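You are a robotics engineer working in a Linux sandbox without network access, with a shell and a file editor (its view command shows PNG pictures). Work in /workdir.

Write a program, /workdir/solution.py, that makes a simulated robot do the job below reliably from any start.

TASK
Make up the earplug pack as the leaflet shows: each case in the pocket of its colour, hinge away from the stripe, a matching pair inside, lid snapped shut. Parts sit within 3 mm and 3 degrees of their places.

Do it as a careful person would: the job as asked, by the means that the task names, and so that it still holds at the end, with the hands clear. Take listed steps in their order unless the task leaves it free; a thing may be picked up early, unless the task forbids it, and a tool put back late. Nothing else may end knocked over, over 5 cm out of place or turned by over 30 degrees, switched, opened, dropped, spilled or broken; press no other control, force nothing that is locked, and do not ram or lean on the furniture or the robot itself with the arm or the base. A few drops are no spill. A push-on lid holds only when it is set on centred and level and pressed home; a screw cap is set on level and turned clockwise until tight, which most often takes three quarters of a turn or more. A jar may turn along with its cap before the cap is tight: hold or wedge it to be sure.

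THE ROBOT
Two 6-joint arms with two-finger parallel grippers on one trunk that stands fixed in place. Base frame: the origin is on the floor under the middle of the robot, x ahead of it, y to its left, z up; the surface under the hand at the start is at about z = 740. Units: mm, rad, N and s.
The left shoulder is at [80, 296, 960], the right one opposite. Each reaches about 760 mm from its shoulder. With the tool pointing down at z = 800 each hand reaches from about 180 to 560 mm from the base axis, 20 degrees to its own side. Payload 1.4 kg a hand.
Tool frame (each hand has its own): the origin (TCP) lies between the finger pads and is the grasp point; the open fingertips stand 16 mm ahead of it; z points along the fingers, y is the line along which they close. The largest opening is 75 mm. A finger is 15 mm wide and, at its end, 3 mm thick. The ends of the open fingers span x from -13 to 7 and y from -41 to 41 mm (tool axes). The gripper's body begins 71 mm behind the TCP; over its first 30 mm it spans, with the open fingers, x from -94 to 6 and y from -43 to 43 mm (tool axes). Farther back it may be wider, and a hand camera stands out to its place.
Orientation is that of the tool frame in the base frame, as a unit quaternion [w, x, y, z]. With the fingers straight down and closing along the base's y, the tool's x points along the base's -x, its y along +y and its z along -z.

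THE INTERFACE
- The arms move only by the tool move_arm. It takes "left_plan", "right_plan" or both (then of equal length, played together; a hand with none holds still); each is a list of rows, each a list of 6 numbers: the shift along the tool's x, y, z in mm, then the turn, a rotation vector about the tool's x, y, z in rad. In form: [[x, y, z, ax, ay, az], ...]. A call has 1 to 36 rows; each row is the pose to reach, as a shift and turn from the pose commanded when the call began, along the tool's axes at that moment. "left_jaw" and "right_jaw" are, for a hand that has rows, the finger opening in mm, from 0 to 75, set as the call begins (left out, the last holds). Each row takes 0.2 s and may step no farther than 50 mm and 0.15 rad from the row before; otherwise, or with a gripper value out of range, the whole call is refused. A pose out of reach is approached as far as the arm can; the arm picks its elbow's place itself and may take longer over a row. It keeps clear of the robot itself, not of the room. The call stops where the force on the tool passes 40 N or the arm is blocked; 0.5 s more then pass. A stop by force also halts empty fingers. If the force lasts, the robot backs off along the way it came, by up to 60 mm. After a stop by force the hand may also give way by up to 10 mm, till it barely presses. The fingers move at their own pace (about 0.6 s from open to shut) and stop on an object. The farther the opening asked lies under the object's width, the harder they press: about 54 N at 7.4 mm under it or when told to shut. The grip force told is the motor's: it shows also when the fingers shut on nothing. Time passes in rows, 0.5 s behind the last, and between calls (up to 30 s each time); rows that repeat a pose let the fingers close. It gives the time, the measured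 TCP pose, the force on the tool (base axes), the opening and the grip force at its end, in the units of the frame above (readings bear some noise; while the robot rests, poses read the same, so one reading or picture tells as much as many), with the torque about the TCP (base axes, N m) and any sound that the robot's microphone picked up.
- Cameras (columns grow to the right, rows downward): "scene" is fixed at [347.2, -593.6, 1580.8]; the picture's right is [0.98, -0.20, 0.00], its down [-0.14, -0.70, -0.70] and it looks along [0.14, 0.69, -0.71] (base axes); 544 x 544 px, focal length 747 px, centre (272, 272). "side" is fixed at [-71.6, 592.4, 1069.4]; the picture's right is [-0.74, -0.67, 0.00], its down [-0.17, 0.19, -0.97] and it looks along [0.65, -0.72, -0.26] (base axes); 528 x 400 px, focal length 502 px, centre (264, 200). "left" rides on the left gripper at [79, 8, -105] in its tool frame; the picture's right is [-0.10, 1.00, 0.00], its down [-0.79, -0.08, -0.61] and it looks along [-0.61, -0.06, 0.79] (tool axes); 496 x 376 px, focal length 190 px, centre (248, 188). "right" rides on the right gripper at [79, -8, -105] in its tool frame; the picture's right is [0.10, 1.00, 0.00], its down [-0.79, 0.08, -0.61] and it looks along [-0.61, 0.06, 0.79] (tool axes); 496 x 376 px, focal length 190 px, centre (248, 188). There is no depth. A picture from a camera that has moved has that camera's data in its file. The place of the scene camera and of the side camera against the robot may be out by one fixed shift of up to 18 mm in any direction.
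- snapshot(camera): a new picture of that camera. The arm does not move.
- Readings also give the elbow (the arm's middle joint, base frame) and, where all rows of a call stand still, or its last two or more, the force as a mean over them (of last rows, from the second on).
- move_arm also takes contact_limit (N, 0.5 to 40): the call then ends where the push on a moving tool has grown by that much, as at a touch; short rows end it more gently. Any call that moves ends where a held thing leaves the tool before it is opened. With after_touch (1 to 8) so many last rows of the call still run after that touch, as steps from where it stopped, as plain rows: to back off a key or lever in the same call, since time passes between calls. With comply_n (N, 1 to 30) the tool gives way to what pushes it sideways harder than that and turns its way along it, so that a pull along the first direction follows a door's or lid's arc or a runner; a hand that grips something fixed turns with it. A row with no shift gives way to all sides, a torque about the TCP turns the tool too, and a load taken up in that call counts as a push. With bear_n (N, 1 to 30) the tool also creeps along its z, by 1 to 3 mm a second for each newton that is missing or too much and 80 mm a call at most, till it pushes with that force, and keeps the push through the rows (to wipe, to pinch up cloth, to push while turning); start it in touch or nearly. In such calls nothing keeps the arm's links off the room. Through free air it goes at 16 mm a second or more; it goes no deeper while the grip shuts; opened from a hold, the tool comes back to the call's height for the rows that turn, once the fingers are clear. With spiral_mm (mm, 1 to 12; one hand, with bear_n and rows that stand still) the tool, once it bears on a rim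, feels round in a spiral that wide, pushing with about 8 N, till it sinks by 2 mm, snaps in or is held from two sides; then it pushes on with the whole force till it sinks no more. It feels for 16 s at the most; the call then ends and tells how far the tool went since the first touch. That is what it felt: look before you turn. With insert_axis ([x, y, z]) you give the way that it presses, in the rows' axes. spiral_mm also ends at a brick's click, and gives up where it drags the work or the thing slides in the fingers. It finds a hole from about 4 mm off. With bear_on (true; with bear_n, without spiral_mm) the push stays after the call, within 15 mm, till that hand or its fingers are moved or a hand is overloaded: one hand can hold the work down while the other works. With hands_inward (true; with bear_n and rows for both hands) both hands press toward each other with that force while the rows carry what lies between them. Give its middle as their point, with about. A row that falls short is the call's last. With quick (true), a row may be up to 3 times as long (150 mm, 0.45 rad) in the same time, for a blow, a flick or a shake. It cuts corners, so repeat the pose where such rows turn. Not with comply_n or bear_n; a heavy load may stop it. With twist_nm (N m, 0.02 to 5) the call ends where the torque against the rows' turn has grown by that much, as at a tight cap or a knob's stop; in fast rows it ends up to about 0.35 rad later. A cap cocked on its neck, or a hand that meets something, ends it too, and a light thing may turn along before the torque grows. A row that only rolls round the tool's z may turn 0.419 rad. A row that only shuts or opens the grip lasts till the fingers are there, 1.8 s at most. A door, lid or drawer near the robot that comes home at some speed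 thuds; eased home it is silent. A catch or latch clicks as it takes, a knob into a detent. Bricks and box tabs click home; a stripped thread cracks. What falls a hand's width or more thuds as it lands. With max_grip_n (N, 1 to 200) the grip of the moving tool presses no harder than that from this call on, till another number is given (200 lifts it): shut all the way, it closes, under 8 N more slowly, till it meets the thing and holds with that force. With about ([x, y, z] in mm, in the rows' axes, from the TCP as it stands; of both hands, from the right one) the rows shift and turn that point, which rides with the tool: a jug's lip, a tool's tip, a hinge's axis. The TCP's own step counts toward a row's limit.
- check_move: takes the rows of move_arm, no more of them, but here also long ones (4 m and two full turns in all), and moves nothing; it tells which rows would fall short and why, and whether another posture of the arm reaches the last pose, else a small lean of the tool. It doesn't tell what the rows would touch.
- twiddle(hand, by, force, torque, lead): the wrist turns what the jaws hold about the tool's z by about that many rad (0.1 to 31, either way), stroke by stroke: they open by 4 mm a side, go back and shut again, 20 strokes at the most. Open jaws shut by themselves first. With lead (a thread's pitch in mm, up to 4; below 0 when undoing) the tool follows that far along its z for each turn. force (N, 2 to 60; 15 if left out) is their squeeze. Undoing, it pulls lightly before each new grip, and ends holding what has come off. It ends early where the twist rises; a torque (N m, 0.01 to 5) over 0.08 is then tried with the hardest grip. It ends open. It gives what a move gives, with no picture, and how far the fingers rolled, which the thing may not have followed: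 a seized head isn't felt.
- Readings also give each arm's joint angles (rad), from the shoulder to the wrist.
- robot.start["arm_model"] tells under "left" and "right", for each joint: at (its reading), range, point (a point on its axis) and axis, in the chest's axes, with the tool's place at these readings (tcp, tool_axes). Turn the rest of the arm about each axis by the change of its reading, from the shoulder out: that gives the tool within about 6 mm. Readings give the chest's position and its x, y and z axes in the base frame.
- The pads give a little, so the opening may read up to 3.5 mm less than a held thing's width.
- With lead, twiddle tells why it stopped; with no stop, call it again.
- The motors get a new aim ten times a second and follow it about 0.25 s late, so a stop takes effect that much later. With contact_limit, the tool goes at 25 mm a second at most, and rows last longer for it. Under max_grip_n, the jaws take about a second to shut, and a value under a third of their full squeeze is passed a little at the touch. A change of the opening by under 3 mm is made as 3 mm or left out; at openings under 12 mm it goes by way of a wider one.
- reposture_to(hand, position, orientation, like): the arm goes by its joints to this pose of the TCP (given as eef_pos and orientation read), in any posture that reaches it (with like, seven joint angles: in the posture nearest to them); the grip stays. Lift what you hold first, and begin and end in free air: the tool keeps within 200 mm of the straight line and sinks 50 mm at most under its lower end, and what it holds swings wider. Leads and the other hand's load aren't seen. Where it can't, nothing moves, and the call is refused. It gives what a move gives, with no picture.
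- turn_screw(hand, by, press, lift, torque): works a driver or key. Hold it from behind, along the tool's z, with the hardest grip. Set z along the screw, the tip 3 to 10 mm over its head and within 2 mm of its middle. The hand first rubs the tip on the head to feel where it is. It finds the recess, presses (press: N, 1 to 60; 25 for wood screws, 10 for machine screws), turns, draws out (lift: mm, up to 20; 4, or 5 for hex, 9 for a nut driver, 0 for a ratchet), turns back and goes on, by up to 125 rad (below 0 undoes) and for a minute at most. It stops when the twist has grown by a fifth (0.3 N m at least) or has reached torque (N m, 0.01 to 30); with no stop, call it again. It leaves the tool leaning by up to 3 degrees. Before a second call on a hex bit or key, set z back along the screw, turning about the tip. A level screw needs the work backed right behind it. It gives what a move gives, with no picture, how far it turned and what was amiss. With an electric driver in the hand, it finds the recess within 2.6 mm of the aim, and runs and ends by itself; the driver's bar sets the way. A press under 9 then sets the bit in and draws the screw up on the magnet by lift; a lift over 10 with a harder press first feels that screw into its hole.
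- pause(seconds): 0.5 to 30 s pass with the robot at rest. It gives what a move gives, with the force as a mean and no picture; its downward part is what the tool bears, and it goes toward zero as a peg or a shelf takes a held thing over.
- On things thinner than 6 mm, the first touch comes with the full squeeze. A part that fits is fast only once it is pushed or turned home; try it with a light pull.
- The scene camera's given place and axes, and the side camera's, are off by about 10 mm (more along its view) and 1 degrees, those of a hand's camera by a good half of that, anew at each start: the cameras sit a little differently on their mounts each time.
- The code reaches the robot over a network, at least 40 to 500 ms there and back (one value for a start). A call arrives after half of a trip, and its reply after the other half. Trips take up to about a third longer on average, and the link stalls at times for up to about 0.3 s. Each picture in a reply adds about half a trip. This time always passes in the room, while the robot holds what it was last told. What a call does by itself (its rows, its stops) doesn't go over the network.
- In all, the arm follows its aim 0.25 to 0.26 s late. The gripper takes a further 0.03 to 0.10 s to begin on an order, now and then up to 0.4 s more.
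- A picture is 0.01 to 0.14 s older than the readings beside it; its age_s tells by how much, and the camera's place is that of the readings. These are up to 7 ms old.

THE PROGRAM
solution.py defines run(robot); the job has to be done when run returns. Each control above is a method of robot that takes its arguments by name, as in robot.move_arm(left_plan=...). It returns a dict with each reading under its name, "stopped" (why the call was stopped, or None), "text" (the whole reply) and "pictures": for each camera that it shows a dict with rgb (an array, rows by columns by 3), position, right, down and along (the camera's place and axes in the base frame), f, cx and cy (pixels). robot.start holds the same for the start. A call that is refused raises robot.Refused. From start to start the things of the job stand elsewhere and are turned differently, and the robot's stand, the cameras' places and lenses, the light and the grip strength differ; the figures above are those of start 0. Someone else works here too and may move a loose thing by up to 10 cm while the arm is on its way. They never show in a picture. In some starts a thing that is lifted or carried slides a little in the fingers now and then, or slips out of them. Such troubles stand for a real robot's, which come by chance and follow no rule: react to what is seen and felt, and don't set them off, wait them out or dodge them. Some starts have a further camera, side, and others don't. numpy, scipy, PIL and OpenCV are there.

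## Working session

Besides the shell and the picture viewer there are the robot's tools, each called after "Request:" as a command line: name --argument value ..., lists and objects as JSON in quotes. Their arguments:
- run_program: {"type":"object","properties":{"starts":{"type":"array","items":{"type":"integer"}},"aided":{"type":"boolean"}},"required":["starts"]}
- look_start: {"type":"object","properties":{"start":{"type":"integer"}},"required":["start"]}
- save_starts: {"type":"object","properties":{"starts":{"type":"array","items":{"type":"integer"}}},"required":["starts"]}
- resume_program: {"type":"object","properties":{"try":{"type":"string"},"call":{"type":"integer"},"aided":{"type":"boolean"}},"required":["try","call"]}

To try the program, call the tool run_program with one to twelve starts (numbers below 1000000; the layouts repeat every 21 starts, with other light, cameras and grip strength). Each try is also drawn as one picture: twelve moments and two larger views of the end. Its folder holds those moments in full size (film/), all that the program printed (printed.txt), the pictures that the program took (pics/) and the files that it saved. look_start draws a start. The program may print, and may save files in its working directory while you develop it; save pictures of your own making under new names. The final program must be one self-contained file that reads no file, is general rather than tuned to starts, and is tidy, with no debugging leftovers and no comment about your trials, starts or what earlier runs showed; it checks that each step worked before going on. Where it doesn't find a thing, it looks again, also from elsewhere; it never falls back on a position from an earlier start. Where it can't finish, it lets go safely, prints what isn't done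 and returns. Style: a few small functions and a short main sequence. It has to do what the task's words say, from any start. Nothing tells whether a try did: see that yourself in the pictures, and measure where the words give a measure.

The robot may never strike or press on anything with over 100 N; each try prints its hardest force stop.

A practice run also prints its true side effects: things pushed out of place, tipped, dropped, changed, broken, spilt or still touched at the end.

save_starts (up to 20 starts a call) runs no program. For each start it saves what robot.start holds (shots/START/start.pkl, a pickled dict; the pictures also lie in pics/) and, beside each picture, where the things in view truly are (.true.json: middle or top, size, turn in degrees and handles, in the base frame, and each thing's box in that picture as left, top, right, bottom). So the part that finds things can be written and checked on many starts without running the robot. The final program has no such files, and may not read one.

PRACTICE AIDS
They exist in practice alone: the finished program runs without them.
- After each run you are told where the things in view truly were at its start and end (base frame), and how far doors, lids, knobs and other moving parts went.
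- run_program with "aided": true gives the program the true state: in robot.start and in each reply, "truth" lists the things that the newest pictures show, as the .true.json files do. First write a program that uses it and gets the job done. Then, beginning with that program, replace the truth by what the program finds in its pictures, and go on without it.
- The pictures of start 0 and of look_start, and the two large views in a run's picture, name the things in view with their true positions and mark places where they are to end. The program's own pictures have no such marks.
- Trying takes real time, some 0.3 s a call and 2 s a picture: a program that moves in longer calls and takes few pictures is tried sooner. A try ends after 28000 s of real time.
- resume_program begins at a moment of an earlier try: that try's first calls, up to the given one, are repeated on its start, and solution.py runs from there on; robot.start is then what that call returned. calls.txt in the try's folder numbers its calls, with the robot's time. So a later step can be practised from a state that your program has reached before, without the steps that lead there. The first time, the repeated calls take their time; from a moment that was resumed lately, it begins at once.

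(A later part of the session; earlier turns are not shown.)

```bash
cd /workdir && cat p3_view.py p4_find.py
```

```text
# ---------------------------------------------------------------- pictures and outline fitting

TINTS = {"red": (3.0, 1.5), "yellow": (-1.5, -3.0), "green": (-3.5, -2.0), "blue": (-1.5, 2.5)}


def ramp(value, low, high):
    return np.clip((value - low) / (high - low), 0, 1)


class View:
    """A picture, its camera's pose, and how much each pixel looks like each material."""

    def __init__(self, picture):
        self.rgb = picture["rgb"].astype(np.float32)
        self.focal = picture["f"]
        self.centre = np.array([picture["cx"], picture["cy"]]) - 0.5
        axes = np.column_stack([picture[name] for name in ("right", "down", "along")])
        self.camera = pose(picture["position"], Rotation.from_matrix(axes).as_matrix())
        self.hidden = np.zeros(self.rgb.shape[:2], np.uint8)
        soft = cv2.GaussianBlur(self.rgb, (0, 0), 0.7) + 3
        warm, cold = np.log(soft[..., 0] / soft[..., 1]), np.log(soft[..., 2] / soft[..., 1])
        light = soft.max(axis=2)
        lit = ramp(light, 10, 18)
        self.looks = {
            "red": ramp(warm, 0.6, 0.9) * ramp(cold, -1.3, -1.0) * lit,
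            "yellow": ramp(cold, -0.8, -1.15) * ramp(warm, -0.1, 0.1) * ramp(warm, 0.85, 0.65) * lit,
            "green": ramp(warm, -0.1, -0.45) * ramp(cold, 0.0, -0.2) * lit,
            "blue": ramp(cold, -0.05, 0.25) * ramp(warm, 0.1, -0.1) * lit,
            "wood": ramp(warm - cold, 0.42, 0.6) * ramp(warm, 0.0, 0.12) * ramp(warm, 0.7, 0.55)
            * ramp(cold, -1.1, -0.85) * ramp(light, 20, 45),
            "white": ramp(np.hypot(warm - 0.1, cold + 0.15), 0.36, 0.22) * ramp(light, 35, 80),
            "dark": ramp(light, 85, 50),
            "light": 2.5 * np.log(light),
        }
        self.looks["paint"] = np.max([self.looks[colour] for colour in COLOURS], axis=0)
        for colour, (by_warm, by_cold) in TINTS.items():
            self.looks[colour + " tint"] = by_warm * warm + by_cold * cold

    def project(self, points):
        """Pixels of points given in the camera's frame."""
        return self.centre + self.focal * points[..., :2] / np.maximum(points[..., 2:], 5.0)

    def pixels(self, points):
        return self.project(apply(inverse(self.camera), points))

    def on_plane(self, pixels, height):
        """Where the rays of these pixels meet a level plane."""
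        rays = np.insert((np.asarray(pixels) - self.centre) / self.focal, 2, 1.0, axis=-1)
        rays = rays @ self.camera[:3, :3].T
        return self.camera[:3, 3] + rays * (height - self.camera[2, 3]) / np.minimum(rays[..., 2:], -1e-3)

    def shows(self, pixels):
        return sample(1 - self.hidden, pixels, cv2.INTER_NEAREST) > 0

    def cover(self, mask, points, margin):
        """Marks the outline of a convex body (camera frame) in a mask."""
        hull = np.round(cv2.convexHull(self.project(points).astype(np.float32))).astype(np.int32)
        cv2.fillConvexPoly(mask, hull, 1)
        if margin:
            cv2.polylines(mask, [hull], True, 1, 2 * margin)


def sample(image, pixels, how=cv2.INTER_LINEAR):
    spots = np.asarray(pixels, np.float32)
    values = cv2.remap(image, spots.reshape(len(spots), -1, 2), None, how)
    return values.reshape(spots.shape[:-1] + image.shape[2:])


def edge_points(view, corners, edges, spacing=3.0):
    """Spreads points over edges (pairs of corner numbers, the inside on their right in the picture).

    Gives each point's edge and its share of the way along it."""
    first, last = corners[edges[:, 0]], corners[edges[:, 1]]
    counts = np.ceil(np.linalg.norm(view.project(last) - view.project(first), axis=1) / spacing)
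    counts = np.clip(counts, 1, 40).astype(int)
    which = np.repeat(np.arange(len(edges)), counts)
    rank = np.arange(len(which)) - np.repeat(np.cumsum(counts) - counts, counts)
    ahead = np.minimum(first[which, 2], last[which, 2]) > 15
    return which[ahead], ((rank + 0.5) / counts[which])[ahead]


def find_edges(view, pixels, normals, inside, reach):
    """Seeks, along each normal, the edge at which the given material ends: its offset and trust."""
    steps = np.arange(-2 * reach - 6, 2 * reach + 7) / 2
    spots = pixels[:, None] + steps[:, None] * normals[:, None]
    along = 0.8 * normals[:, None, ::-1] * [1, -1]
    colour = sum(sample(view.rgb, spots + k * along) for k in (-1, 0, 1)) / 3
    look = np.zeros(spots.shape[:2])
    for name in set(inside):
        look[inside == name] = sample(view.looks[name], spots[inside == name])
    count = len(steps) - 12

    def at(values, *shifts):
        return sum(values[:, 6 + k:6 + k + count] for k in shifts) / len(shifts)

    within, beyond = at(colour, -3, -4), at(colour, 3, 4)
    change = at(colour, 1, 2) - at(colour, -1, -2)
    strength = np.linalg.norm(change / (within + beyond + 24), axis=2)
    darker = ramp(within.sum(axis=2) / (beyond.sum(axis=2) + 1), 1.3, 1.9) * np.isin(inside, ("wood", "white"))[:, None]
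    ends = at(look, -3, -4, -5) - at(look, 3, 4, 5) * (1 - darker)
    seen = view.shows(spots)
    score = ends * np.sqrt(ramp(strength, 0.03, 0.5)) * (at(seen * 1.0, -4, 0, 4) == 1)
    best = np.argmax(score * (1 - 0.4 * (steps[6:-6] / reach) ** 2), axis=1)
    rows = np.arange(len(pixels))[:, None]
    near = colour[rows, best[:, None] + np.arange(2, 11)]
    span = near[:, -2:].mean(axis=1) - near[:, :2].mean(axis=1)
    slope = np.maximum(np.einsum("nkc,nc->nk", np.diff(near, axis=1), span), 0) ** 2 + 1e-9
    fine = slope @ (np.arange(8) - 3.5) / slope.sum(axis=1) / 2
    return steps[6:-6][best] + fine, ramp(score[rows[:, 0], best], 0.12, 0.5)


class Outline:
    """Points on the edges that a model shows in a view."""

    def __init__(self, view, corners, edges, inside, keep=None):
        which, share = edge_points(view, corners, edges)
        self.view, self.edges, self.share, self.inside = view, edges[which], share[:, None], inside[which]
        self.pixels = self.place(corners)
        ends = view.project(corners[self.edges])
        way = ends[:, 1] - ends[:, 0]
        self.normals = way[:, ::-1] * [1, -1] / (np.linalg.norm(way, axis=1, keepdims=True) + 1e-9)
        if len(which):
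            good = view.shows(self.pixels) & (keep(self.pixels, which) if keep else True)
            for name in ("edges", "share", "inside", "pixels", "normals"):
                setattr(self, name, getattr(self, name)[good])

    def place(self, corners):
        return self.view.project(corners[self.edges[:, 0]] * (1 - self.share) + corners[self.edges[:, 1]] * self.share)

    def best_shift(self, reach):
        """The shift in the picture that best brings the outline onto its materials' borders."""
        steps = np.arange(-reach, reach + 1, 2.0)
        shifts = np.stack(np.meshgrid(steps, steps), axis=-1).reshape(-1, 2)
        score = np.zeros(len(shifts))
        for name in set(self.inside) - {"light"}:
            chosen = np.flatnonzero(self.inside == name)[::2]
            spots, out = self.pixels[chosen] + shifts[:, None], 2.5 * self.normals[chosen]
            look = self.view.looks[name.split()[0]]
            gain = (sample(look, spots - out) - sample(look, spots + out)) * self.view.shows(spots + out)
            score += gain.sum(axis=1) * (2 if name == "paint" else 1)
        return shifts[np.argmax(score * (1 - 0.1 * (shifts ** 2).sum(axis=1) / reach ** 2))]


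def fit(models, spread, reaches, search=0):
    """Fits numbers to the outlines seen. A model is (view, corners(numbers), outline(corners)).

    The numbers start at zero and are held there by their spread. Gives them, the share of the
    outline that was found, and their remaining covariance."""
    spread = np.asarray(spread, float)
    numbers, share, information = np.zeros(len(spread)), 0.0, np.diag(spread ** -2.0)
    for reach in ([None] if search else []) + list(reaches):
        slopes, gaps, trusts, worths = [], [], [], []
        for view, corners, outline_of in models:
            outline = outline_of(corners(numbers))
            if len(outline.pixels) < 4:
                continue
            if reach is None:
                gap, trust = outline.normals @ outline.best_shift(search), np.ones(len(outline.pixels))
            else:
                gap, trust = find_edges(view, outline.pixels, outline.normals, outline.inside, reach)
            moved = [outline.place(corners(numbers + nudge)) - outline.pixels for nudge in np.diag(spread * 0.01)]
            slopes.append(np.einsum("knc,nc->nk", moved, outline.normals) / (spread * 0.01))
            gaps.append(gap), trusts.append(trust)
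            worths.append(np.where(outline.inside == "light", 6.0 if (reach or 9) < 5 else 0.0, 1.0))
        if not gaps:
            return numbers, 0.0, np.diag(spread ** 2)
        slope, gap, trust = np.vstack(slopes), np.concatenate(gaps), np.concatenate(trusts)
        change, scale = np.zeros(len(spread)), max(0.4, (reach or 20) / 4)
        for widen in (4, 2, 1, 1):
            miss = gap - slope @ change
            weight = trust * np.concatenate(worths) / (1 + (miss / (widen * scale)) ** 2) ** 2 / (2 * scale) ** 2
            information = slope.T * weight @ slope + np.diag(spread ** -2.0)
            change = np.linalg.solve(information, slope.T * weight @ gap - numbers / spread ** 2)
        numbers = numbers + change
        share = float(np.mean((trust > 0.3) & (np.abs(gap - slope @ change) < 1.0)))
    return numbers, share, np.linalg.inv(information)


def hull_edges(view, corners, numbers):
    hull = numbers[cv2.convexHull(view.project(corners[numbers]).astype(np.float32), returnPoints=False)[:, 0]]
    return np.column_stack([hull, np.roll(hull, -1)])


def body_outline(view, corners, parts, material, lines=()):
    """The outline of a body made of convex parts (lists of corner numbers), and its light borders."""
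    hulls = [hull_edges(view, corners, part) for part in parts]
    owner = np.concatenate([np.full(len(hull), k) for k, hull in enumerate(hulls)] + [np.full(len(lines), -1)])

    def outermost(pixels, which):
        good = np.ones(len(pixels), bool)
        for k, part in enumerate(parts if len(parts) > 1 else []):
            mask = np.zeros_like(view.hidden)
            view.cover(mask, corners[part], 2)
            good &= np.isin(owner[which], (k, -1)) | (sample(mask, pixels, cv2.INTER_NEAREST) == 0)
        return good

    return Outline(view, corners, np.vstack(hulls + list(lines)), np.where(owner < 0, "light", material), outermost)


# ---------------------------------------------------------------- finding things in a picture

GOOD_MATCH, CLEAR_MATCH = 0.4, 0.62


def hide_hand(view, mount, opening):
    to_camera = inverse(mount)
    for part in both_fingers(FINGER[2:-1], opening) + both_fingers(FINGER_ROOT, opening) + (PALM,):
        view.cover(view.hidden, apply(to_camera, part), 1)


def with_things_hidden(view, things):
    result = copy(view)
    result.hidden = view.hidden.copy()
    for thing in things:
        corners = apply(inverse(view.camera) @ thing.pose, thing.corners())
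        for part in thing.parts() if corners[:, 2].min() > 20 else []:
            view.cover(result.hidden, corners[part], 1)
    return result


def fit_mount(mount, shots):
    """Corrects the camera's pose on the hand by the fingers, seen in (view, opening) shots."""
    steps = np.column_stack([np.arange(len(FINGER) - 1), np.arange(1, len(FINGER))])
    edges = np.vstack([steps, steps + len(FINGER)])

    def model(view, opening):
        fingers = np.vstack(both_fingers(FINGER, opening))
        return (view, lambda numbers: apply(inverse(mount @ step_pose(numbers)), fingers),
                lambda corners: Outline(view, corners, edges, np.full(len(edges), "dark")))

    numbers, share, _ = fit([model(*shot) for shot in shots], [5, 5, 8, 0.008, 0.008, 0.008], [8, 6, 4, 3, 2], 20)
    return mount @ step_pose(numbers), share


def board_pattern(x, y):
    """How much wood, and how much paint, speaks for the board at these points of its frame."""
    def within(centre_x, centre_y, half):
        return (np.abs(x - centre_x) < half[0]) & (np.abs(y - centre_y) < half[1])

    wood = 2.0 * within(0, 0, BOARD_HALF) - within(0, 0, BOARD_HALF + 30) - 4.0 * within(TRAY_X, 0, TRAY_HALF)
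    paint = sum(6.0 * within(STRIPE_X, pocket_y, (9, 20)) for pocket_y in POCKET_YS)
    return wood, paint


def rough_board_pose(view):
    """Where the board lies in the frame that the view's camera is given in."""
    cell = 5.0
    xs, ys = np.arange(0, 1000, cell), np.arange(-750, 750, cell)
    points = np.stack(np.meshgrid(xs, ys, [BOARD_HEIGHT], indexing="ij"), axis=-1)[:, :, 0]
    pixels = view.pixels(points)
    seen = view.shows(pixels) & (apply(inverse(view.camera), points)[..., 2] > 50)
    maps = [(2 * sample(view.looks["wood"], pixels) - 1) * seen, sample(view.looks["paint"], pixels) * seen]
    x, y = np.meshgrid(np.arange(-54, 55) * cell, np.arange(-70, 71) * cell, indexing="ij")
    found = []
    for yaw in np.radians(np.arange(-30, 31, 3)):
        pattern = board_pattern(x * np.cos(yaw) + y * np.sin(yaw), y * np.cos(yaw) - x * np.sin(yaw))
        score = sum(cv2.matchTemplate(layer, weights.astype(np.float32), cv2.TM_CCORR) for layer, weights in zip(maps, pattern))
        row, column = np.unravel_index(np.argmax(score), score.shape)
        found.append((score.max(), xs[row + 54], ys[column + 70], yaw))
    _, x, y, yaw = max(found)
    return flat_pose(x, y, BOARD_HEIGHT, yaw)


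def tray_step(numbers):
    return flat_pose(numbers[0], numbers[1], 0, numbers[2])


def fit_camera(view, tray, root, doubt):
    """Fits six numbers for the camera (root makes a step of them) and three for the tray's shift."""
    def corners_for(numbers):
        corners = FIXTURE.copy()
        corners[TRAY_PART] = apply(tray @ tray_step(numbers[6:]), corners[TRAY_PART])
        return apply(inverse(view.camera @ step_pose(root @ numbers[:6])), corners)

    def outline_of(corners):
        stands = [hull_edges(view, corners, part)[:, ::-1] for part in STAND_PARTS if corners[part, 2].min() > 20]
        edges = np.vstack([FIXTURE_EDGES] + stands)
        return Outline(view, corners, edges, np.append(FIXTURE_INSIDE, ["wood"] * (len(edges) - len(FIXTURE_EDGES))))

    reaches = [reach for reach in (14, 10, 8, 6) if reach < 2 * doubt] + [5, 3, 2]
    return fit([(view, corners_for, outline_of)], [1] * 6 + [0.3, 0.3, 0.002], reaches, 30 if doubt > 6 else 0)


def overlap(view, thing):
    """The share of a thing's outline that its colour fills, less the share that spills round it."""
    corners = apply(inverse(view.camera) @ thing.pose, thing.corners())
    if corners[:, 2].min() < 20:
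        return 0.0
    inner, outer = np.zeros_like(view.hidden), np.zeros_like(view.hidden)
    for part in thing.parts():
        view.cover(inner, corners[part], 0)
        view.cover(outer, corners[part], 4)
    look, seen = view.looks[thing.colour], view.hidden == 0
    inside, around = (inner > 0) & seen, (outer > inner) & seen
    return float((look[inside].sum() - look[around].sum()) / max(inside.sum(), 30))


def fit_thing(views, thing, spread, search=0):
    """Fits a thing's pose and lid; spread tells how far each may be off. Gives it and its share."""
    def model(view):
        start = inverse(view.camera) @ thing.pose
        x, y, z = inverse(start)[:3, 3]
        from_front = thing.kind == "case" and -x > abs(y) and z > 0.35 * np.hypot(x, y)
        lines = CASE_LINES[:3 if thing.lid > 2 else 2 if thing.lid > 1.2 else 0] if from_front else []
        return (view, lambda numbers: apply(start @ step_pose(numbers), thing.corners(numbers[6])),
                lambda corners: body_outline(view, corners, thing.parts(), thing.colour + " tint", lines))

    reaches = [6, 4, 3, 2] if search else [4, 3, 2]
    numbers, share, _ = fit([model(view) for view in views], np.maximum(spread, 1e-4), reaches, search)
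    return replace(thing, pose=thing.pose @ step_pose(numbers), lid=thing.lid + numbers[6]), share


def rest_height(kind, x, y):
    """The height of the origin of a thing that lies at this place."""
    lift = PLUG_RADIUS if kind == "plug" else 0.0
    to_pocket = max(abs(x - POCKET_X), min(abs(y - pocket_y) for pocket_y in POCKET_YS))
    if kind == "plug" and np.all(np.abs(STANDS - [x, y]) < [10, 8], axis=1).any():
        return PLUG_ON_STAND
    if to_pocket < (14 if kind == "plug" else 2.5):
        return POCKET_FLOOR + (CASE_FLOOR + lift if kind == "plug" else 0)
    if np.all(np.abs([x - TRAY_X, y]) < TRAY_HALF):
        return TRAY_TOP + lift
    return lift + (0.0 if np.all(np.abs([x, y]) < BOARD_HALF) else TABLE)


def fit_lying(view, thing, search=0):
    """Fits a thing that lies level. Gives it and how well it matches the picture."""
    thing, share = fit_thing([view], thing, [6, 6, 0, 0, 0, 0.2, 0.005], search)
    return thing, min(overlap(view, thing), 0.5 + share / 2)


def guesses(view, kind, colour, pixel):
    """Ways in which a thing could lie so that the middle of its colour shows at a pixel."""
    middle = np.array([17.0, 0, 10] if kind == "case" else [-1.0, 0, 0])
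    places = [(*STANDS[0],), (POCKET_X, POCKET_YS[0]), (STRIPE_X, 0), (-50, 0), (-200, 0)]
    for height, yaw in product({rest_height(kind, *place) for place in places}, np.radians(np.arange(0, 360, 20))):
        x, y, _ = view.on_plane(pixel, height + middle[2]) - turn([0, 0, yaw]) @ middle
        if rest_height(kind, x, y) == height:
            yield Thing(kind, colour, flat_pose(x, y, height, yaw))


def spot_things(view, kind, colour):
    """All things of a kind and colour that a view shows, each with how well it matches."""
    mask = (view.looks[colour] > 0.4) & (view.hidden == 0)
    mask = cv2.morphologyEx(mask.astype(np.uint8), cv2.MORPH_CLOSE, np.ones((3, 3)))
    _, _, sizes, middles = cv2.connectedComponentsWithStats(mask)
    smallest, largest = (700, 4000) if kind == "case" else (50, 520)
    found = []
    for size, pixel in zip(sizes[1:, cv2.CC_STAT_AREA], middles[1:]):
        point = view.on_plane(pixel, TRAY_TOP)
        area = size * (apply(inverse(view.camera), point)[2] / view.focal) ** 2
        on_stripe = abs(point[0] - STRIPE_X) < 4 and min(abs(point[1] - y) for y in POCKET_YS) < 6
        if smallest < area < largest and -220 < point[0] < 135 and abs(point[1] - view.camera[1, 3]) < 170 and not on_stripe:
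            ranked = sorted(guesses(view, kind, colour, pixel), key=lambda guess: -overlap(view, guess))
            fits = [fit_lying(view, guess) for guess in ranked[:4]]
            found += sorted(fits, key=lambda fitted: -fitted[1] - 0.03 * np.cos(yaw_of(fitted[0].pose)))[:1]
    return found


def sight(view, thing, scene):
    """Finds a thing in a view, at its last place or else anywhere. Tells whether it is there."""
    view = with_things_hidden(view, [other for other in scene.known(but=thing) if other.colour == thing.colour])
    found = [] if thing.lost else [fit_lying(view, thing)]
    if not found or found[0][1] < CLEAR_MATCH:
        found += spot_things(view, thing.kind, thing.colour)
    best, match = max(found + [(thing, 0.0)], key=lambda fitted: fitted[1])
    thing.pose, thing.lost = best.pose if match > GOOD_MATCH else thing.pose, match <= GOOD_MATCH
    return not thing.lost


def stripe_colour(view, pocket_y):
    """The colour of a pocket's stripe, or None where the view doesn't show it."""
    pixels = view.pixels([(STRIPE_X, pocket_y + shift, TRAY_TOP) for shift in np.linspace(-12, 12, 9)])
    shares = {colour: np.mean(sample(view.looks[colour], pixels) * view.shows(pixels)) for colour in COLOURS}
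    best = max(shares, key=shares.get)
    return best if shares[best] > 0.3 else None
```

```bash
cd /workdir && cat p5_arm.py p6_hand.py
```

```text
# ---------------------------------------------------------------- the arms

JOINTS = [0, 1, 3, 4, 5, 6]
# How far each joint trails its command, when turning backward and forward.
FRICTION = np.array([(6.5, 29, 17, 16, 11, 11), (6.5, 25, 15, 15, 13, 12)]) * 1e-3
SCATTER = np.array([2, 4.5, 9, 5.5, 2, 2]) * 1e-3  # how far from its goal a joint that has moved comes to rest
STIFFNESS = np.array([80, 80, 80, 20, 20, 10]) * 1e3  # N mm per rad
SHOULDER = np.eye(6)[1]
JOINT_DOUBT, BOARD_DOUBT = [0.015, 0.02, 0.02, 0.05, 0.05, 0.05], [30, 30, 8, 0.015, 0.015, 0.06]


class Trouble(Exception):
    """A step did not work out."""


def difference(target, frame):
    """The shift and the rotation vector that lead from a frame to a target."""
    return np.append(target[:3, 3] - frame[:3, 3], turn_vector(target[:3, :3] @ frame[:3, :3].T))


def moved_by(frame, change):
    return pose(frame[:3, 3] + change[:3], turn(change[3:]) @ frame[:3, :3])


class Chain:
    """An arm's kinematics in the base frame."""

    def __init__(self, model, chest):
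        self.home, self.limits = np.array(model["at"])[JOINTS], np.array(model["range"])[JOINTS]
        self.limits[2, 0] = 0.3
        self.points = np.array(model["point"])[JOINTS] + chest
        self.axes = np.array(model["axis"])[JOINTS]
        self.axes /= np.linalg.norm(self.axes, axis=1, keepdims=True)
        self.end = pose(np.add(model["tcp"], chest), Rotation.from_matrix(np.transpose(model["tool_axes"])).as_matrix())

    def tool(self, joints):
        return self.tool_and_slopes(joints)[0]

    def tool_and_slopes(self, joints):
        frame, axes, points = np.eye(4), [], []
        for axis, point, rotation in zip(self.axes, self.points, turn(self.axes * (joints - self.home)[:, None])):
            axes.append(frame[:3, :3] @ axis), points.append(apply(frame, point))
            frame = frame @ pose(point - rotation @ point, rotation)
        tool = frame @ self.end
        return tool, np.hstack([np.cross(axes, tool[:3, 3] - points), axes]).T

    def solve(self, target, joints):
        """The joint angles for a pose, sought from the given ones, and how far they miss it."""
        weights = np.array([1, 1, 1, 200, 200, 200.0])
        for _ in range(30):
            tool, slopes = self.tool_and_slopes(joints)
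            miss, slopes = difference(target, tool) * weights, slopes * weights[:, None]
            if np.linalg.norm(miss) < 0.02:
                break
            step = np.linalg.solve(slopes.T @ slopes + 4 * np.eye(6), slopes.T @ miss)
            joints = np.clip(joints + step * min(1, 0.4 / np.abs(step).max()), *self.limits.T)
        return joints, np.linalg.norm(miss)


class Arm:
    """One arm, steered by where its fingertips truly are on the board.

    A Kalman filter learns the errors of the joint readings and of the board's pose from each
    picture of the hand's camera."""

    def __init__(self, robot, side, scene):
        self.robot, self.side, self.scene, self.reading = robot, side, scene, robot.start
        self.friction, self.parked, self.sees_board = FRICTION.copy(), False, False
        self.sign = 1 if side == "left" else -1
        self.chain = Chain(robot.start["arm_model"][side], robot.start["chest position"])
        self.aim = self.chain.tool(self.joints)
        self.mount = inverse(self.aim) @ View(robot.start["pictures"][side]).camera
        self.board, self.errors, self.residue = np.eye(4), np.zeros(12), np.zeros(6)
        self.doubt = np.diag(JOINT_DOUBT + BOARD_DOUBT) ** 2

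    @property
    def joints(self):
        return np.array(self.reading[self.side + "_joint angles"])[JOINTS]

    @property
    def opening(self):
        return self.reading[self.side + "_gripper_width"]

    @property
    def tips(self):
        """The frame between the fingertips' lowest corners, on the board."""
        return moved_by(self.tips_for(self.joints, self.errors), self.residue)

    def tips_for(self, joints, errors):
        return inverse(self.board @ step_pose(errors[6:])) @ self.chain.tool(joints + errors[:6]) @ pose(FINGERTIP)

    def joints_for(self, tips, near):
        tool = self.board @ step_pose(self.errors[6:]) @ moved_by(tips, -self.residue) @ pose(-FINGERTIP)
        joints, miss = self.chain.solve(tool, near + self.errors[:6])
        return joints - self.errors[:6], miss

    def slopes(self, joints):
        """How the fingertips' frame shifts and turns with each joint."""
        here = self.tips_for(joints, self.errors)
        return np.column_stack([difference(self.tips_for(joints + nudge, self.errors), here) for nudge in np.eye(6) * 1e-4]) * 1e4

    def reaches(self, tips, straightest_elbow=0.62):
        joints, miss = self.joints_for(tips, np.array([0, 0.6, 1.5, 0.7, 1.57, 0]))
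        room = np.minimum(joints - self.chain.limits[:, 0], self.chain.limits[:, 1] - joints)
        return miss < 0.5 and room.min() > 0.05 and joints[2] > straightest_elbow

    def play(self, commands, opening=None, **options):
        """Sends rows of joint commands, as the poses that they stand for."""
        poses = [self.aim]
        for command in commands:
            last, target = poses[-1], self.chain.tool(np.clip(command, *self.chain.limits.T))
            change = difference(target, last)
            count = int(max(np.linalg.norm(change[:3]) / 48, np.linalg.norm(change[3:]) / 0.145)) + 1
            poses += [moved_by(last, change * (k + 1) / count) for k in range(count)]
        if opening is not None:
            options[self.side + "_jaw"] = float(np.clip(opening, 0, 75))
        for first in range(1, len(poses), 36):
            rows = poses[first:first + 36]
            steps = [inverse(self.aim) @ target for target in rows]
            options[self.side + "_plan"] = [[*step[:3, 3], *turn_vector(step)] for step in steps]
            self.reading, self.parked = self.robot.move_arm(**options), False
            self.aim = self.chain.tool(self.joints) if self.reading["stopped"] else rows[-1]
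            if self.reading["stopped"]:
                raise Trouble(f"the {self.side} arm stopped: {self.reading['stopped']}")

    def follow(self, path, touching=False, **options):
        """Runs along joint angles, leading each moving joint by what friction holds it back."""
        path = np.vstack([self.joints, path])
        ways = np.clip(np.diff(path, axis=0) / 0.0003, -1, 1)
        lead = ways * np.where(ways > 0, self.friction[1], self.friction[0])
        rows = path[1:] + lead
        self.play([path[0] + 0.8 * lead[0], *rows, rows[-1], rows[-1], path[-1]], **options)
        short = np.clip((path[-1] - self.joints) * ways[-1], -0.008, 0.008) * (np.abs(ways[-1]) == 1) * (not touching)
        self.friction[(ways[-1] > 0) * 1, np.arange(6)] += 0.35 * short
        self.friction = np.clip(self.friction, 0.6 * FRICTION, 1.5 * FRICTION)

    def trace(self, poses, **options):
        """Takes the fingertips through poses that lie close together."""
        joints, path = self.joints, []
        for target in poses:
            joints, miss = self.joints_for(target, joints)
            path.append(joints)
        if miss > 3:
            raise Trouble(f"the {self.side} arm can't reach there")
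        self.follow(path, **options)

    def go(self, target, pace=20.0, **options):
        """Takes the fingertips to a pose along a straight line, at about pace mm a row."""
        change = difference(target, self.tips)
        count = int(np.clip(max(np.linalg.norm(change[:3]) / pace, np.linalg.norm(change[3:]) / 0.05) + 1, 2, 32))
        shares = (1 - np.cos(np.linspace(0, np.pi, count + 1)[1:])) / 2
        self.trace([moved_by(self.tips, change * share) for share in shares], **options)

    def nudge(self, change, weights):
        """Makes a small change of pose with just those joints whose scatter is worth it."""
        slopes, wanted = weights @ self.slopes(self.joints), weights @ change
        choices = []
        for used in list(product((0, 1), repeat=6))[1:]:
            part = slopes * used
            step = np.linalg.solve(part.T @ part + 400 * np.eye(6), part.T @ wanted)
            choices.append((np.sum((wanted - part @ step) ** 2) + 0.4 * np.sum((SCATTER * part) ** 2), step))
        step = min(choices, key=lambda choice: choice[0])[1]
        self.follow(self.joints + np.outer([0.5, 1], step))

    def swing(self, joints):
        """How the fingertips' frame changes with each millimetre that the shoulder alone raises it."""
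        change = self.slopes(joints) @ SHOULDER
        return change / change[2]

    def lower(self, depth):
        """Lowers the fingertips by the shoulder alone, so that the other joints add no scatter."""
        step = -depth * SHOULDER / (self.slopes(self.joints)[2] @ SHOULDER)
        count = int(abs(depth) / 3) + 1
        self.follow(self.joints + np.outer(np.arange(1, count + 1) / count, step), touching=True)

    def press(self, force):
        """Presses straight down on what the fingertips touch, then eases off."""
        strain = self.slopes(self.joints)[2] * -force / STIFFNESS
        self.play(self.joints + np.outer([0.25, 0.5, 0.7, 0.85, 1, 1, 1, 0.7, 0.35, 0], strain))

    def set_fingers(self, opening, rows=3, **options):
        self.play([self.joints] * rows, opening, **options)

    def snapshot(self):
        return View(self.robot.snapshot(camera=self.side)["pictures"][self.side])

    def camera_for(self, errors):
        return self.tips_for(self.joints, errors) @ pose(-FINGERTIP) @ self.mount

    def find_board(self):
        """Finds the board afresh, wherever it lies in the camera's view."""
        self.board, self.errors[6:], self.residue = np.eye(4), 0, np.zeros(6)
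        self.doubt = np.diag(JOINT_DOUBT + BOARD_DOUBT) ** 2
        view = self.snapshot()
        hide_hand(view, self.mount, self.opening)
        view.camera = self.camera_for(self.errors)
        self.board = rough_board_pose(view)
        return self.look(view)

    def look(self, view=None):
        """Takes a picture and finds the hand's place from it. Gives it, placed on the board."""
        view = view or self.snapshot()
        hide_hand(view, self.mount, self.opening)
        view.camera = self.camera_for(self.errors)
        steps = [inverse(view.camera) @ self.camera_for(self.errors + nudge) for nudge in np.eye(12) * 1e-4]
        slopes = np.array([[*step[:3, 3], *turn_vector(step)] for step in steps]).T * 1e4
        passing = slopes[:, :6] @ slopes[:, :6].T * 1.2e-3 ** 2 + np.diag([0.4, 0.4, 0.4, 0.002, 0.002, 0.002]) ** 2
        root = np.linalg.cholesky(slopes @ self.doubt @ slopes.T + passing)
        doubt = 3 * np.linalg.norm(root * np.array([1.5, 1.5, 0.5, 190, 190, 100])[:, None]) / np.sqrt(2)
        numbers, share, remaining = fit_camera(with_things_hidden(view, self.scene.known()), self.scene.tray, root, doubt)
        self.sees_board = share > 0.62
        if not self.sees_board:
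            raise Trouble(f"the {self.side} camera doesn't find the board")
        self.scene.tray = self.scene.tray @ tray_step(numbers[6:])
        numbers, remaining = numbers[:6], remaining[:6, :6]
        gain = self.doubt @ slopes.T @ np.linalg.inv(root).T
        self.errors = self.errors + gain @ numbers
        self.doubt = self.doubt - gain @ (np.eye(6) - remaining) @ gain.T + np.diag([4e-4] * 6 + [0.1] * 3 + [0] * 3) ** 2
        view.camera = view.camera @ step_pose(root @ numbers)
        self.residue = difference(view.camera @ inverse(self.mount) @ pose(FINGERTIP), self.tips_for(self.joints, self.errors))
        return view


# ---------------------------------------------------------------- picking, placing and shutting

TRAVEL = 42.0  # the fingertips' height on the way
HOVER = 11.0  # how far above its place a thing is lined up


@dataclass
class Handling:
    """How a kind of thing is held."""
    point: tuple  # where on it the fingertips go
    leeway: tuple  # how far from there they may be
    ready: float  # the opening on the way down to it
    width: float  # the opening that the fingers read on it
    squeeze: float
    release: float  # the opening that lets it go


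HANDLING = {"case": Handling((-3, 0, 5.9), (2.5, 1.2, 0.9), 47, 34.3, 15, 42),
            "plug": Handling((-5.5, 0, -1.3), (2.0, 0.9, 0.7), 21, 10.7, 10, 13.8)}


def weights_for(leeway, swing=np.zeros(6)):
    """Weighs a change of pose by its leeway, as it will stand after a swing has undone its height."""
    shear = np.eye(6) - np.outer(swing * [1, 1, 0, 1, 1, 1], np.eye(6)[2])
    return shear / np.array([*leeway, *np.radians([2.5, 3, 1.5])])[:, None]


def rise(arm, height=TRAVEL):
    if arm.tips[2, 3] < height - 8:
        arm.go(at_height(arm.tips, height), pace=10)


def travel(arm, target, height=TRAVEL, **options):
    """Rises, then goes over to a pose above the target."""
    rise(arm)
    arm.go(at_height(target, height), **options)


def settle(arm, aim, weights):
    """Corrects the hand until it is where aim(), which looks anew each time, wants it."""
    for tries in range(10):
        change = difference(aim(), arm.tips)
        if np.abs(weights @ change).max() < 1 + 0.1 * tries:
            return
        arm.nudge(change, weights)
    raise Trouble(f"the {arm.side} hand doesn't get to its place")


def holds(arm, thing):
    return abs(arm.opening - HANDLING[thing.kind].width) < 2.5


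def pick(arm, thing, grip):
    """Grips a thing. Gives its pose in the fingertips' frame."""
    how = HANDLING[thing.kind]

    def aim():
        before = thing.pose
        if not sight(arm.look(), thing, arm.scene):
            raise Trouble(f"the {thing} isn't where it was")
        change = difference(thing.pose, before)
        if np.linalg.norm(change[:3]) > 5 or abs(change[5]) > 0.3:
            raise Trouble(f"the {thing} has moved")
        return thing.pose @ grip

    travel(arm, thing.pose @ grip, opening=how.ready)
    arm.go(shifted(aim(), [0, 0, 0.5]), pace=8)
    settle(arm, aim, weights_for(how.leeway))
    offset = inverse(thing.pose) @ arm.tips
    flip = turn([0, 0, yaw_of(grip)])
    fingers = flip.T @ offset[:3, 2]
    arm.set_fingers(0, rows=6, max_grip_n=how.squeeze)
    if not holds(arm, thing):
        arm.set_fingers(how.ready)
        raise Trouble(f"the fingers missed the {thing}")
    return inverse(pose(offset[:3, 3] * [1, 0, 1], flip @ hand_axes(np.arctan2(fingers[0], -fingers[2]))))


def held_pose(arm, thing, gripped):
    """Looks how a thing lies in the fingers, in case that it has slid since it was gripped."""
    thing.pose = arm.tips @ gripped
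    view = arm.look()
    if not holds(arm, thing):
        raise Trouble(f"the {thing} has slipped out")
    thing.pose = arm.tips @ gripped
    if thing.kind == "case" or thing.pose[0, 3] < -30:
        thing.pose = fit_thing([view], thing, [0.15, 0.3, 1.0, 0.003, 0.02, 0.02, 0.005])[0].pose
    return inverse(arm.tips) @ thing.pose


def put(arm, thing, held, goal, exact=True):
    """Sets a held thing down at goal(), and lets go once it bears on what is under it."""
    def aim(height):
        target = goal() @ inverse(held_pose(arm, thing, held))
        return moved_by(target, swing * height)

    target = goal() @ inverse(held)
    swing = arm.swing(arm.joints_for(target, arm.joints)[0])
    if thing.kind == "plug" and exact:
        travel(arm, shifted(target, [-40 - target[0, 3], 0, 0]))
        held = held_pose(arm, thing, held)
    travel(arm, moved_by(target, swing * HOVER))
    arm.go(aim(HOVER), pace=8)
    settle(arm, lambda: aim(HOVER), weights_for((1.0, 0.7, 3) if exact else (4, 4, 4), swing))
    gap = arm.tips[2, 3] - (goal() @ inverse(held))[2, 3]
    for _ in range(2):
        arm.lower(gap + 2)
        gap = -difference(aim(0), arm.tips)[2]
        if gap < 1.2:
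            break
    if gap > 1.5 and exact:
        raise Trouble(f"the {thing} doesn't go down into its place")
    arm.set_fingers(HANDLING[thing.kind].release)
    thing.pose = goal()
    arm.lower(-8)
    rise(arm)


def lid_path(case, side, lean):
    """Poses for the shut fingers: from beside an open lid, in under it, and round its hinge."""
    axes = hand_axes(lean, roll=-side * np.radians(45))
    angles = np.radians(np.r_[-4, -7, -9, np.linspace(-10, 156, 25)])
    radii = np.interp(angles, np.radians([-10, 60, 156]), [30, 25.5, 27])
    aside = np.r_[24, 20, 15, np.interp(angles[3:], np.radians([70, 130]), [11.5, 2])]
    points = HINGE + np.column_stack([radii * np.cos(angles), side * aside, radii * np.sin(angles)])
    return [case.pose @ pose(point, axes) for point in points]


def shut_lid(arm, case):
    """Swings a lid over with a fingertip and, without letting it spring back, presses it home."""
    paths = (lid_path(case, arm.sign, lean) for lean in np.radians([15, 20, 25, 30]))
    path = next((path for path in paths if arm.reaches(path[0], 0.85)), None)
    if not path:
        raise Trouble(f"the {arm.side} arm doesn't reach the lid of the {case}")

    def aim():
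        arm.look()
        return path[0]

    travel(arm, path[0], height=TRAVEL + 12, opening=0)
    arm.go(aim(), pace=8)
    settle(arm, aim, weights_for((3, 2.5, 2.5)))
    arm.trace(path[1:], touching=True)
    arm.look()
    for force in (5, 9, 14, 20, 27):
        arm.press(force)
        arm.look()
        if "click" in arm.reading["text"]:
            break
    rise(arm)
```

```bash
cd /workdir && cat p7_task.py
```

```text
# ---------------------------------------------------------------- the job

PLUG_SLOT, PLUG_PITCH = 7.4, 13.6
LOOKOUTS = [(x, y) for x in (-35, -130) for y in (210, 70, -70, -210)]
RESTING_PLACES = [(-55, 0), (-38, 90), (-38, -90), (-38, 170), (-38, -170)]


def park(arm):
    if not arm.parked:
        rise(arm)
        arm.go(inverse(arm.board) @ pose((340, 330 * arm.sign, 930), hand_axes(np.radians(10))), pace=25)
        arm.parked = True


def overview(arm, y=130, **options):
    arm.go(inverse(arm.board) @ pose((470, y * arm.sign, 890), hand_axes(np.radians(12))), **options)


def take_turn(arms, arm):
    """Clears the other arm away, and makes sure that this one knows where the board is."""
    for other in arms:
        if other is not arm:
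            park(other)
    for y in (130, 210, 50):
        if not arm.sees_board:
            rise(arm)
            overview(arm, y)
            with suppress(Trouble):
                arm.find_board()
    if not arm.sees_board:
        raise Trouble("the board isn't to be seen")
    return arm


def nearest_arm(arms, place):
    return max(arms, key=lambda arm: arm.sign * apply(arm.board, place)[1])


def view_from(arms, place):
    """Looks with the fingertips at a place: by the arm that is out if it can, as steeply as it can."""
    nearest = nearest_arm(arms, place)
    for arm, lean in product(sorted(arms, key=lambda arm: (arm.parked, arm is not nearest)), (12, 20, 28)):
        target = pose(place, hand_axes(np.radians(lean)))
        if arm.reaches(target):
            travel(take_turn(arms, arm), target, place[2], opening=14)
            return arm.look()
    raise Trouble("no arm can look from there")


def calibrate(arm):
    """Finds the camera's place on the hand from the fingers, seen at two openings."""
    overview(arm, opening=45)
    shots = [(arm.snapshot(), arm.opening)]
    arm.set_fingers(75)
    arm.mount, _ = fit_mount(arm.mount, shots + [(arm.snapshot(), arm.opening)])


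def survey(arms):
    """Has each arm look over its half of the board."""
    scene = arms[0].scene
    for arm in arms:
        calibrate(arm)
        with suppress(Trouble):
            arm.find_board()
        travel(take_turn(arms, arm) if not arm.sees_board else arm, pose((-35, 140 * arm.sign, 0), hand_axes(np.radians(16))), 110)
        view = arm.look()
        scene.pocket_ys.update({stripe_colour(view, y): y for y in POCKET_YS})
        for thing in scene.things:
            if thing.lost:
                sight(view, thing, scene)
        park(arm)


def search(arms, thing):
    """Looks for a lost thing from one place after another, beginning near where it last was."""
    for x, y in sorted(LOOKOUTS, key=lambda place: np.hypot(*(thing.pose[:2, 3] - place))):
        if sight(view_from(arms, (x, y, 100)), thing, arms[0].scene):
            return
    raise Trouble(f"the {thing} isn't to be seen")


def resting_place(scene, thing):
    """A free place on the board where a thing can be set down and gripped anew."""
    def room(place):
        return min(45, *(np.hypot(*(apply(other.pose, other.corners())[:, :2] - place).T).min() for other in scene.known(but=thing)))

    x, y = max(RESTING_PLACES, key=room)
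    return flat_pose(x, y, rest_height(thing.kind, x, y))


def plan(arms, thing, goal):
    """An arm, a grip and a target: the goal if one arm can bring the thing there, else a stop on the way."""
    stop = resting_place(arms[0].scene, thing)
    targets = [goal] + [stop @ flat_pose(0, 0, 0, yaw) for yaw in np.radians([0, 90, -90])]
    arms = sorted(arms, key=lambda arm: arm is not nearest_arm(arms, (thing.pose[:3, 3] + goal[:3, 3]) / 2))
    for target, flip, elbow, lean, arm in product(targets, (0, np.pi), (0.85, 0.62), (25, 30, 35, 15, 5), arms):
        grip = pose(HANDLING[thing.kind].point, hand_axes(np.radians(lean), flip))
        if all(arm.reaches(at_height(place @ grip, z), elbow) for place in (target, thing.pose) for z in (5, TRAVEL)):
            return arm, grip, target
    raise Trouble(f"no arm reaches the {thing}")


def carry(arm, thing, grip, goal, exact):
    """Picks a thing and puts it down. If it doesn't go there, it is set down on the board."""
    held = pick(arm, thing, grip)
    try:
        put(arm, thing, held, goal, exact)
    except Trouble:
        thing.lost = True
        if holds(arm, thing):
            stop = resting_place(arm.scene, thing)
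            put(arm, thing, held, lambda: stop, exact=False)
            thing.lost = False
        raise


def bring(arms, thing, goal):
    """Brings a thing to goal(), by way of stops on the board where one grip can't do it."""
    for _ in range(3):
        if thing.lost:
            search(arms, thing)
        final = goal()
        arm, grip, target = plan(arms, thing, final)
        carry(take_turn(arms, arm), thing, grip, goal if target is final else lambda: target, target is final)
        if target is final:
            return
        park(arm)
    raise Trouble(f"the {thing} can't be turned to fit")


def is_seated(arms, case):
    """Looks at a case from two sides, and tells whether it sits in its pocket."""
    pocket = arms[0].scene.pocket(case.colour)
    views = [view_from(arms, (10, pocket[1, 3] + aside, 55)) for aside in (45, -45)]
    seen, share = fit_thing(views, replace(case, pose=pocket), [2, 2, 2, 0.05, 0.05, 0.05, 0.02])
    change = difference(seen.pose, arms[0].scene.pocket(case.colour))
    case.pose, case.lost = seen.pose, min(overlap(view, seen) for view in views) < GOOD_MATCH
    return not case.lost and np.all(np.abs(change) < [3, 3, 3, 0.08, 0.08, 0.07])


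def seat_case(arms, colour):
    scene = arms[0].scene
    bring(arms, scene.cases[colour], lambda: scene.pocket(colour))
    if not is_seated(arms, scene.cases[colour]):
        raise Trouble(f"the {colour} case doesn't sit in its pocket")


def fill_case(arms, colour):
    scene = arms[0].scene
    case = scene.cases[colour]
    for plug, slot in zip(scene.plugs[colour], (PLUG_SLOT, PLUG_SLOT - PLUG_PITCH)):
        if plug.lost or np.abs(plug.pose - case.pose)[:2, 3].max() > 14:
            bring(arms, plug, lambda: scene.pocket(colour) @ pose((0, slot, CASE_FLOOR + PLUG_RADIUS)))
            view_from(arms, (50, case.pose[1, 3], 55))


def shut_case(arms, colour):
    case = arms[0].scene.cases[colour]
    case.pose = arms[0].scene.pocket(colour)
    shut_lid(take_turn(arms, nearest_arm(arms, case.pose[:3, 3])), case)
    case.lid = 0.0
    if not is_seated(arms, case):
        case.lid = LID_OPEN
        raise Trouble(f"the {colour} case isn't shut")


def attempt(step, arms, colour, tries=5):
    """Repeats a step until it has worked. Gives what was last amiss if it never does."""
    for _ in range(tries):
        try:
            return step(arms, colour)
        except Trouble as trouble:
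            amiss = trouble
    print(f"Not done: {amiss}.")


def run(robot):
    scene = Scene()
    arms = [Arm(robot, "left", scene), Arm(robot, "right", scene)]
    survey(arms)
    for step in (seat_case, fill_case):
        for colour in COLOURS:
            attempt(step, arms, colour)
        checkpoint(arms)
    def from_outside(colour):
        place = scene.pocket(colour)[:3, 3]
        side = nearest_arm(arms, place).sign
        return side, -side * place[1]
    for colour in sorted(COLOURS, key=from_outside):
        attempt(shut_case, arms, colour, 2)
    for arm in arms:
        park(arm)
```

```bash
cd /workdir && cat sm.py show.py && python sm.py 017 | cut -c1-220 | head -120; ls runs/017_start7
```

```text
"""short summary of runs: python sm.py 017"""
import sys,glob,re
for f in sorted(glob.glob(f'/workdir/runs/{sys.argv[1]}*/log.txt')):
    t=open(f).read().split('\n');n=0;o=[]
    for l in t:
        m=re.match(r' *(\d+) ',l)
        if m: n=m.group(1)
        if l.startswith('TROUBLE in') and l.split()[2].endswith('_case'): o.append(f'{n}:{l[11:][:110]}')
        if 'Error' in l or 'Refused' in l: o.append(l[:100])
    print(f.split('/')[-2],n,'calls');[print('    ',x) for x in o]
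from dev import *
def load(run): return pickle.load(open(f'runs/{run}/log.pkl','rb'))
def getview(run,n,L=None):
    L=L or load(run);d=[d for d in L if d.get('look')==n][0]
    k=[int(l.split()[0]) for l in open(f'runs/{run}/calls.txt') if 'snapshot' in l];fs=sorted((f for f in glob.glob(f'runs/{run}/pics/*.png') if '/000_' not in f),key=lambda f:int(f.split('/')[-1].split('_')[0]));f=fs[k.index(n)];j=json.load(open(f[:-4]+'.json'))
    j=j.get('camera',j);j['rgb']=cv2.imread(f)[:,:,::-1]
    v=View(j);v.camera=d['camera'];hide_hand(v,d['mount'],d['w']);return v,d
def crop(run,n,half=(62,50),s=4,things=None,over=True,g=.7):
    L=load(run);v,d=getview(run,n,L)
    T=things or [Thing(*e['thing']) for e in L if e.get('fit')==n][-1:]
    O=[body_outline(v,apply(inverse(v.camera)@t.pose,t.corners()),t.parts(),t.colour+' tint',CASE_LINES if t.kind=='case' else []) for t in T]
    c=v.pixels(T[0].pose[:3,3]+[10*(T[0].kind=='case'),0,10*(T[0].kind=='case')] if T else d['tips'][:3,3])
    c=np.clip(c,half,np.array([496,376])-half).astype(int)
    im=draw(v,O if over else [],s=s,g=g)[s*(c[1]-half[1]):s*(c[1]+half[1]),s*(c[0]-half[0]):s*(c[0]+half[0])].copy()
    cv2.putText(im,str(n),(3,14),0,.5,(255,255,255));return im
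if __name__=='__main__':
    a=sys.argv;o={k:eval(v) for k,v in (x.split('=') for x in a[3:])};n=o.pop('n',3)
    cv2.imwrite('v/a.png',grid([crop(a[1],int(k),**o) for k in a[2].split(',')],n))
017_start0 500 calls
     78:seat_case the yellow case doesn't go down into its place
     80:seat_case the yellow case has moved
     198:fill_case the red plug doesn't go down into its place
     226:fill_case the red plug doesn't go down into its place
     254:fill_case the red plug doesn't go down into its place
     277:fill_case the yellow plug has moved
     279:fill_case the yellow plug has moved
     281:fill_case the yellow plug has moved
     283:fill_case the yellow plug has moved
     285:fill_case the yellow plug isn't where it was
     315:fill_case the green plug doesn't go down into its place
     319:fill_case the green plug isn't where it was
     326:fill_case the green plug isn't where it was
     333:fill_case the green plug isn't where it was
     340:fill_case the green plug isn't where it was
     393:fill_case the blue plug doesn't go down into its place
     396:fill_case the blue plug has moved
     400:fill_case the blue plug isn't where it was
     407:fill_case the blue plug isn't where it was
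     414:fill_case the blue plug isn't where it was
     461:shut_case the red case isn't shut
     482:shut_case the red case isn't shut
     483:shut_case the left camera doesn't find the board
     487:shut_case the left camera doesn't find the board
     493:shut_case the left camera doesn't find the board
     498:shut_case the left camera doesn't find the board
017_start4 575 calls
     72:seat_case the yellow case doesn't go down into its place
     225:fill_case the red plug doesn't go down into its place
     256:fill_case the red plug doesn't go down into its place
     290:fill_case the red plug doesn't go down into its place
     324:fill_case the red plug doesn't go down into its place
     352:fill_case the red plug doesn't go down into its place
     357:fill_case the yellow plug has moved
     360:fill_case the yellow plug has moved
     362:fill_case the yellow plug has moved
     400:fill_case the yellow plug doesn't go down into its place
     406:fill_case the yellow plug isn't where it was
     434:fill_case the green plug doesn't go down into its place
     438:fill_case the green plug isn't where it was
     445:fill_case the green plug isn't where it was
     452:fill_case the green plug isn't where it was
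     459:fill_case the green plug isn't where it was
     462:fill_case the blue plug has moved
     466:fill_case the blue plug has moved
     470:fill_case the blue plug has moved
     475:fill_case the blue plug has moved
     478:fill_case the blue plug has moved
     527:shut_case the yellow case isn't shut
     550:shut_case the yellow case isn't shut
017_start7 508 calls
     169:fill_case the red plug doesn't go down into its place
     201:fill_case the red plug doesn't go down into its place
     239:fill_case the red plug doesn't go down into its place
     271:fill_case the red plug doesn't go down into its place
     301:fill_case the red plug doesn't go down into its place
     329:fill_case the yellow plug doesn't go down into its place
     333:fill_case the yellow plug isn't where it was
     340:fill_case the yellow plug isn't where it was
     347:fill_case the yellow plug isn't where it was
     354:fill_case the yellow plug isn't where it was
     359:fill_case the green plug has moved
     362:fill_case the green plug has moved
     402:fill_case the green plug has moved
     408:fill_case the green plug has moved
     412:fill_case the green plug has moved
     417:fill_case the blue plug has moved
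     420:fill_case the blue plug has moved
     424:fill_case the blue plug has moved
     427:fill_case the blue plug has moved
     431:fill_case the blue plug has moved
017_start8 673 calls
     92:seat_case the green case doesn't go down into its place
     177:fill_case the red plug has moved
     181:fill_case the red plug has moved
     212:fill_case the red plug doesn't go down into its place
     252:fill_case the red plug doesn't go down into its place
     280:fill_case the red plug doesn't go down into its place
     310:fill_case the yellow plug doesn't go down into its place
     314:fill_case the yellow plug isn't where it was
     321:fill_case the yellow plug isn't where it was
     328:fill_case the yellow plug isn't where it was
     335:fill_case the yellow plug isn't where it was
     374:fill_case the green plug has moved
     378:fill_case the green plug has moved
     402:fill_case the right arm can't reach there
     414:fill_case the green plug has moved
     438:fill_case the right hand doesn't get to its place
     487:fill_case the right arm can't reach there
     506:fill_case the blue plug isn't to be seen
     526:fill_case the blue plug isn't to be seen
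     546:fill_case the blue plug isn't to be seen
     566:fill_case the blue plug isn't to be seen
     618:shut_case the red case isn't shut
     639:shut_case the red case isn't shut
calls.txt
film
film.png
log.pkl
log.txt
pics
printed.txt
solution.py
state109.pkl
state431.pkl
```

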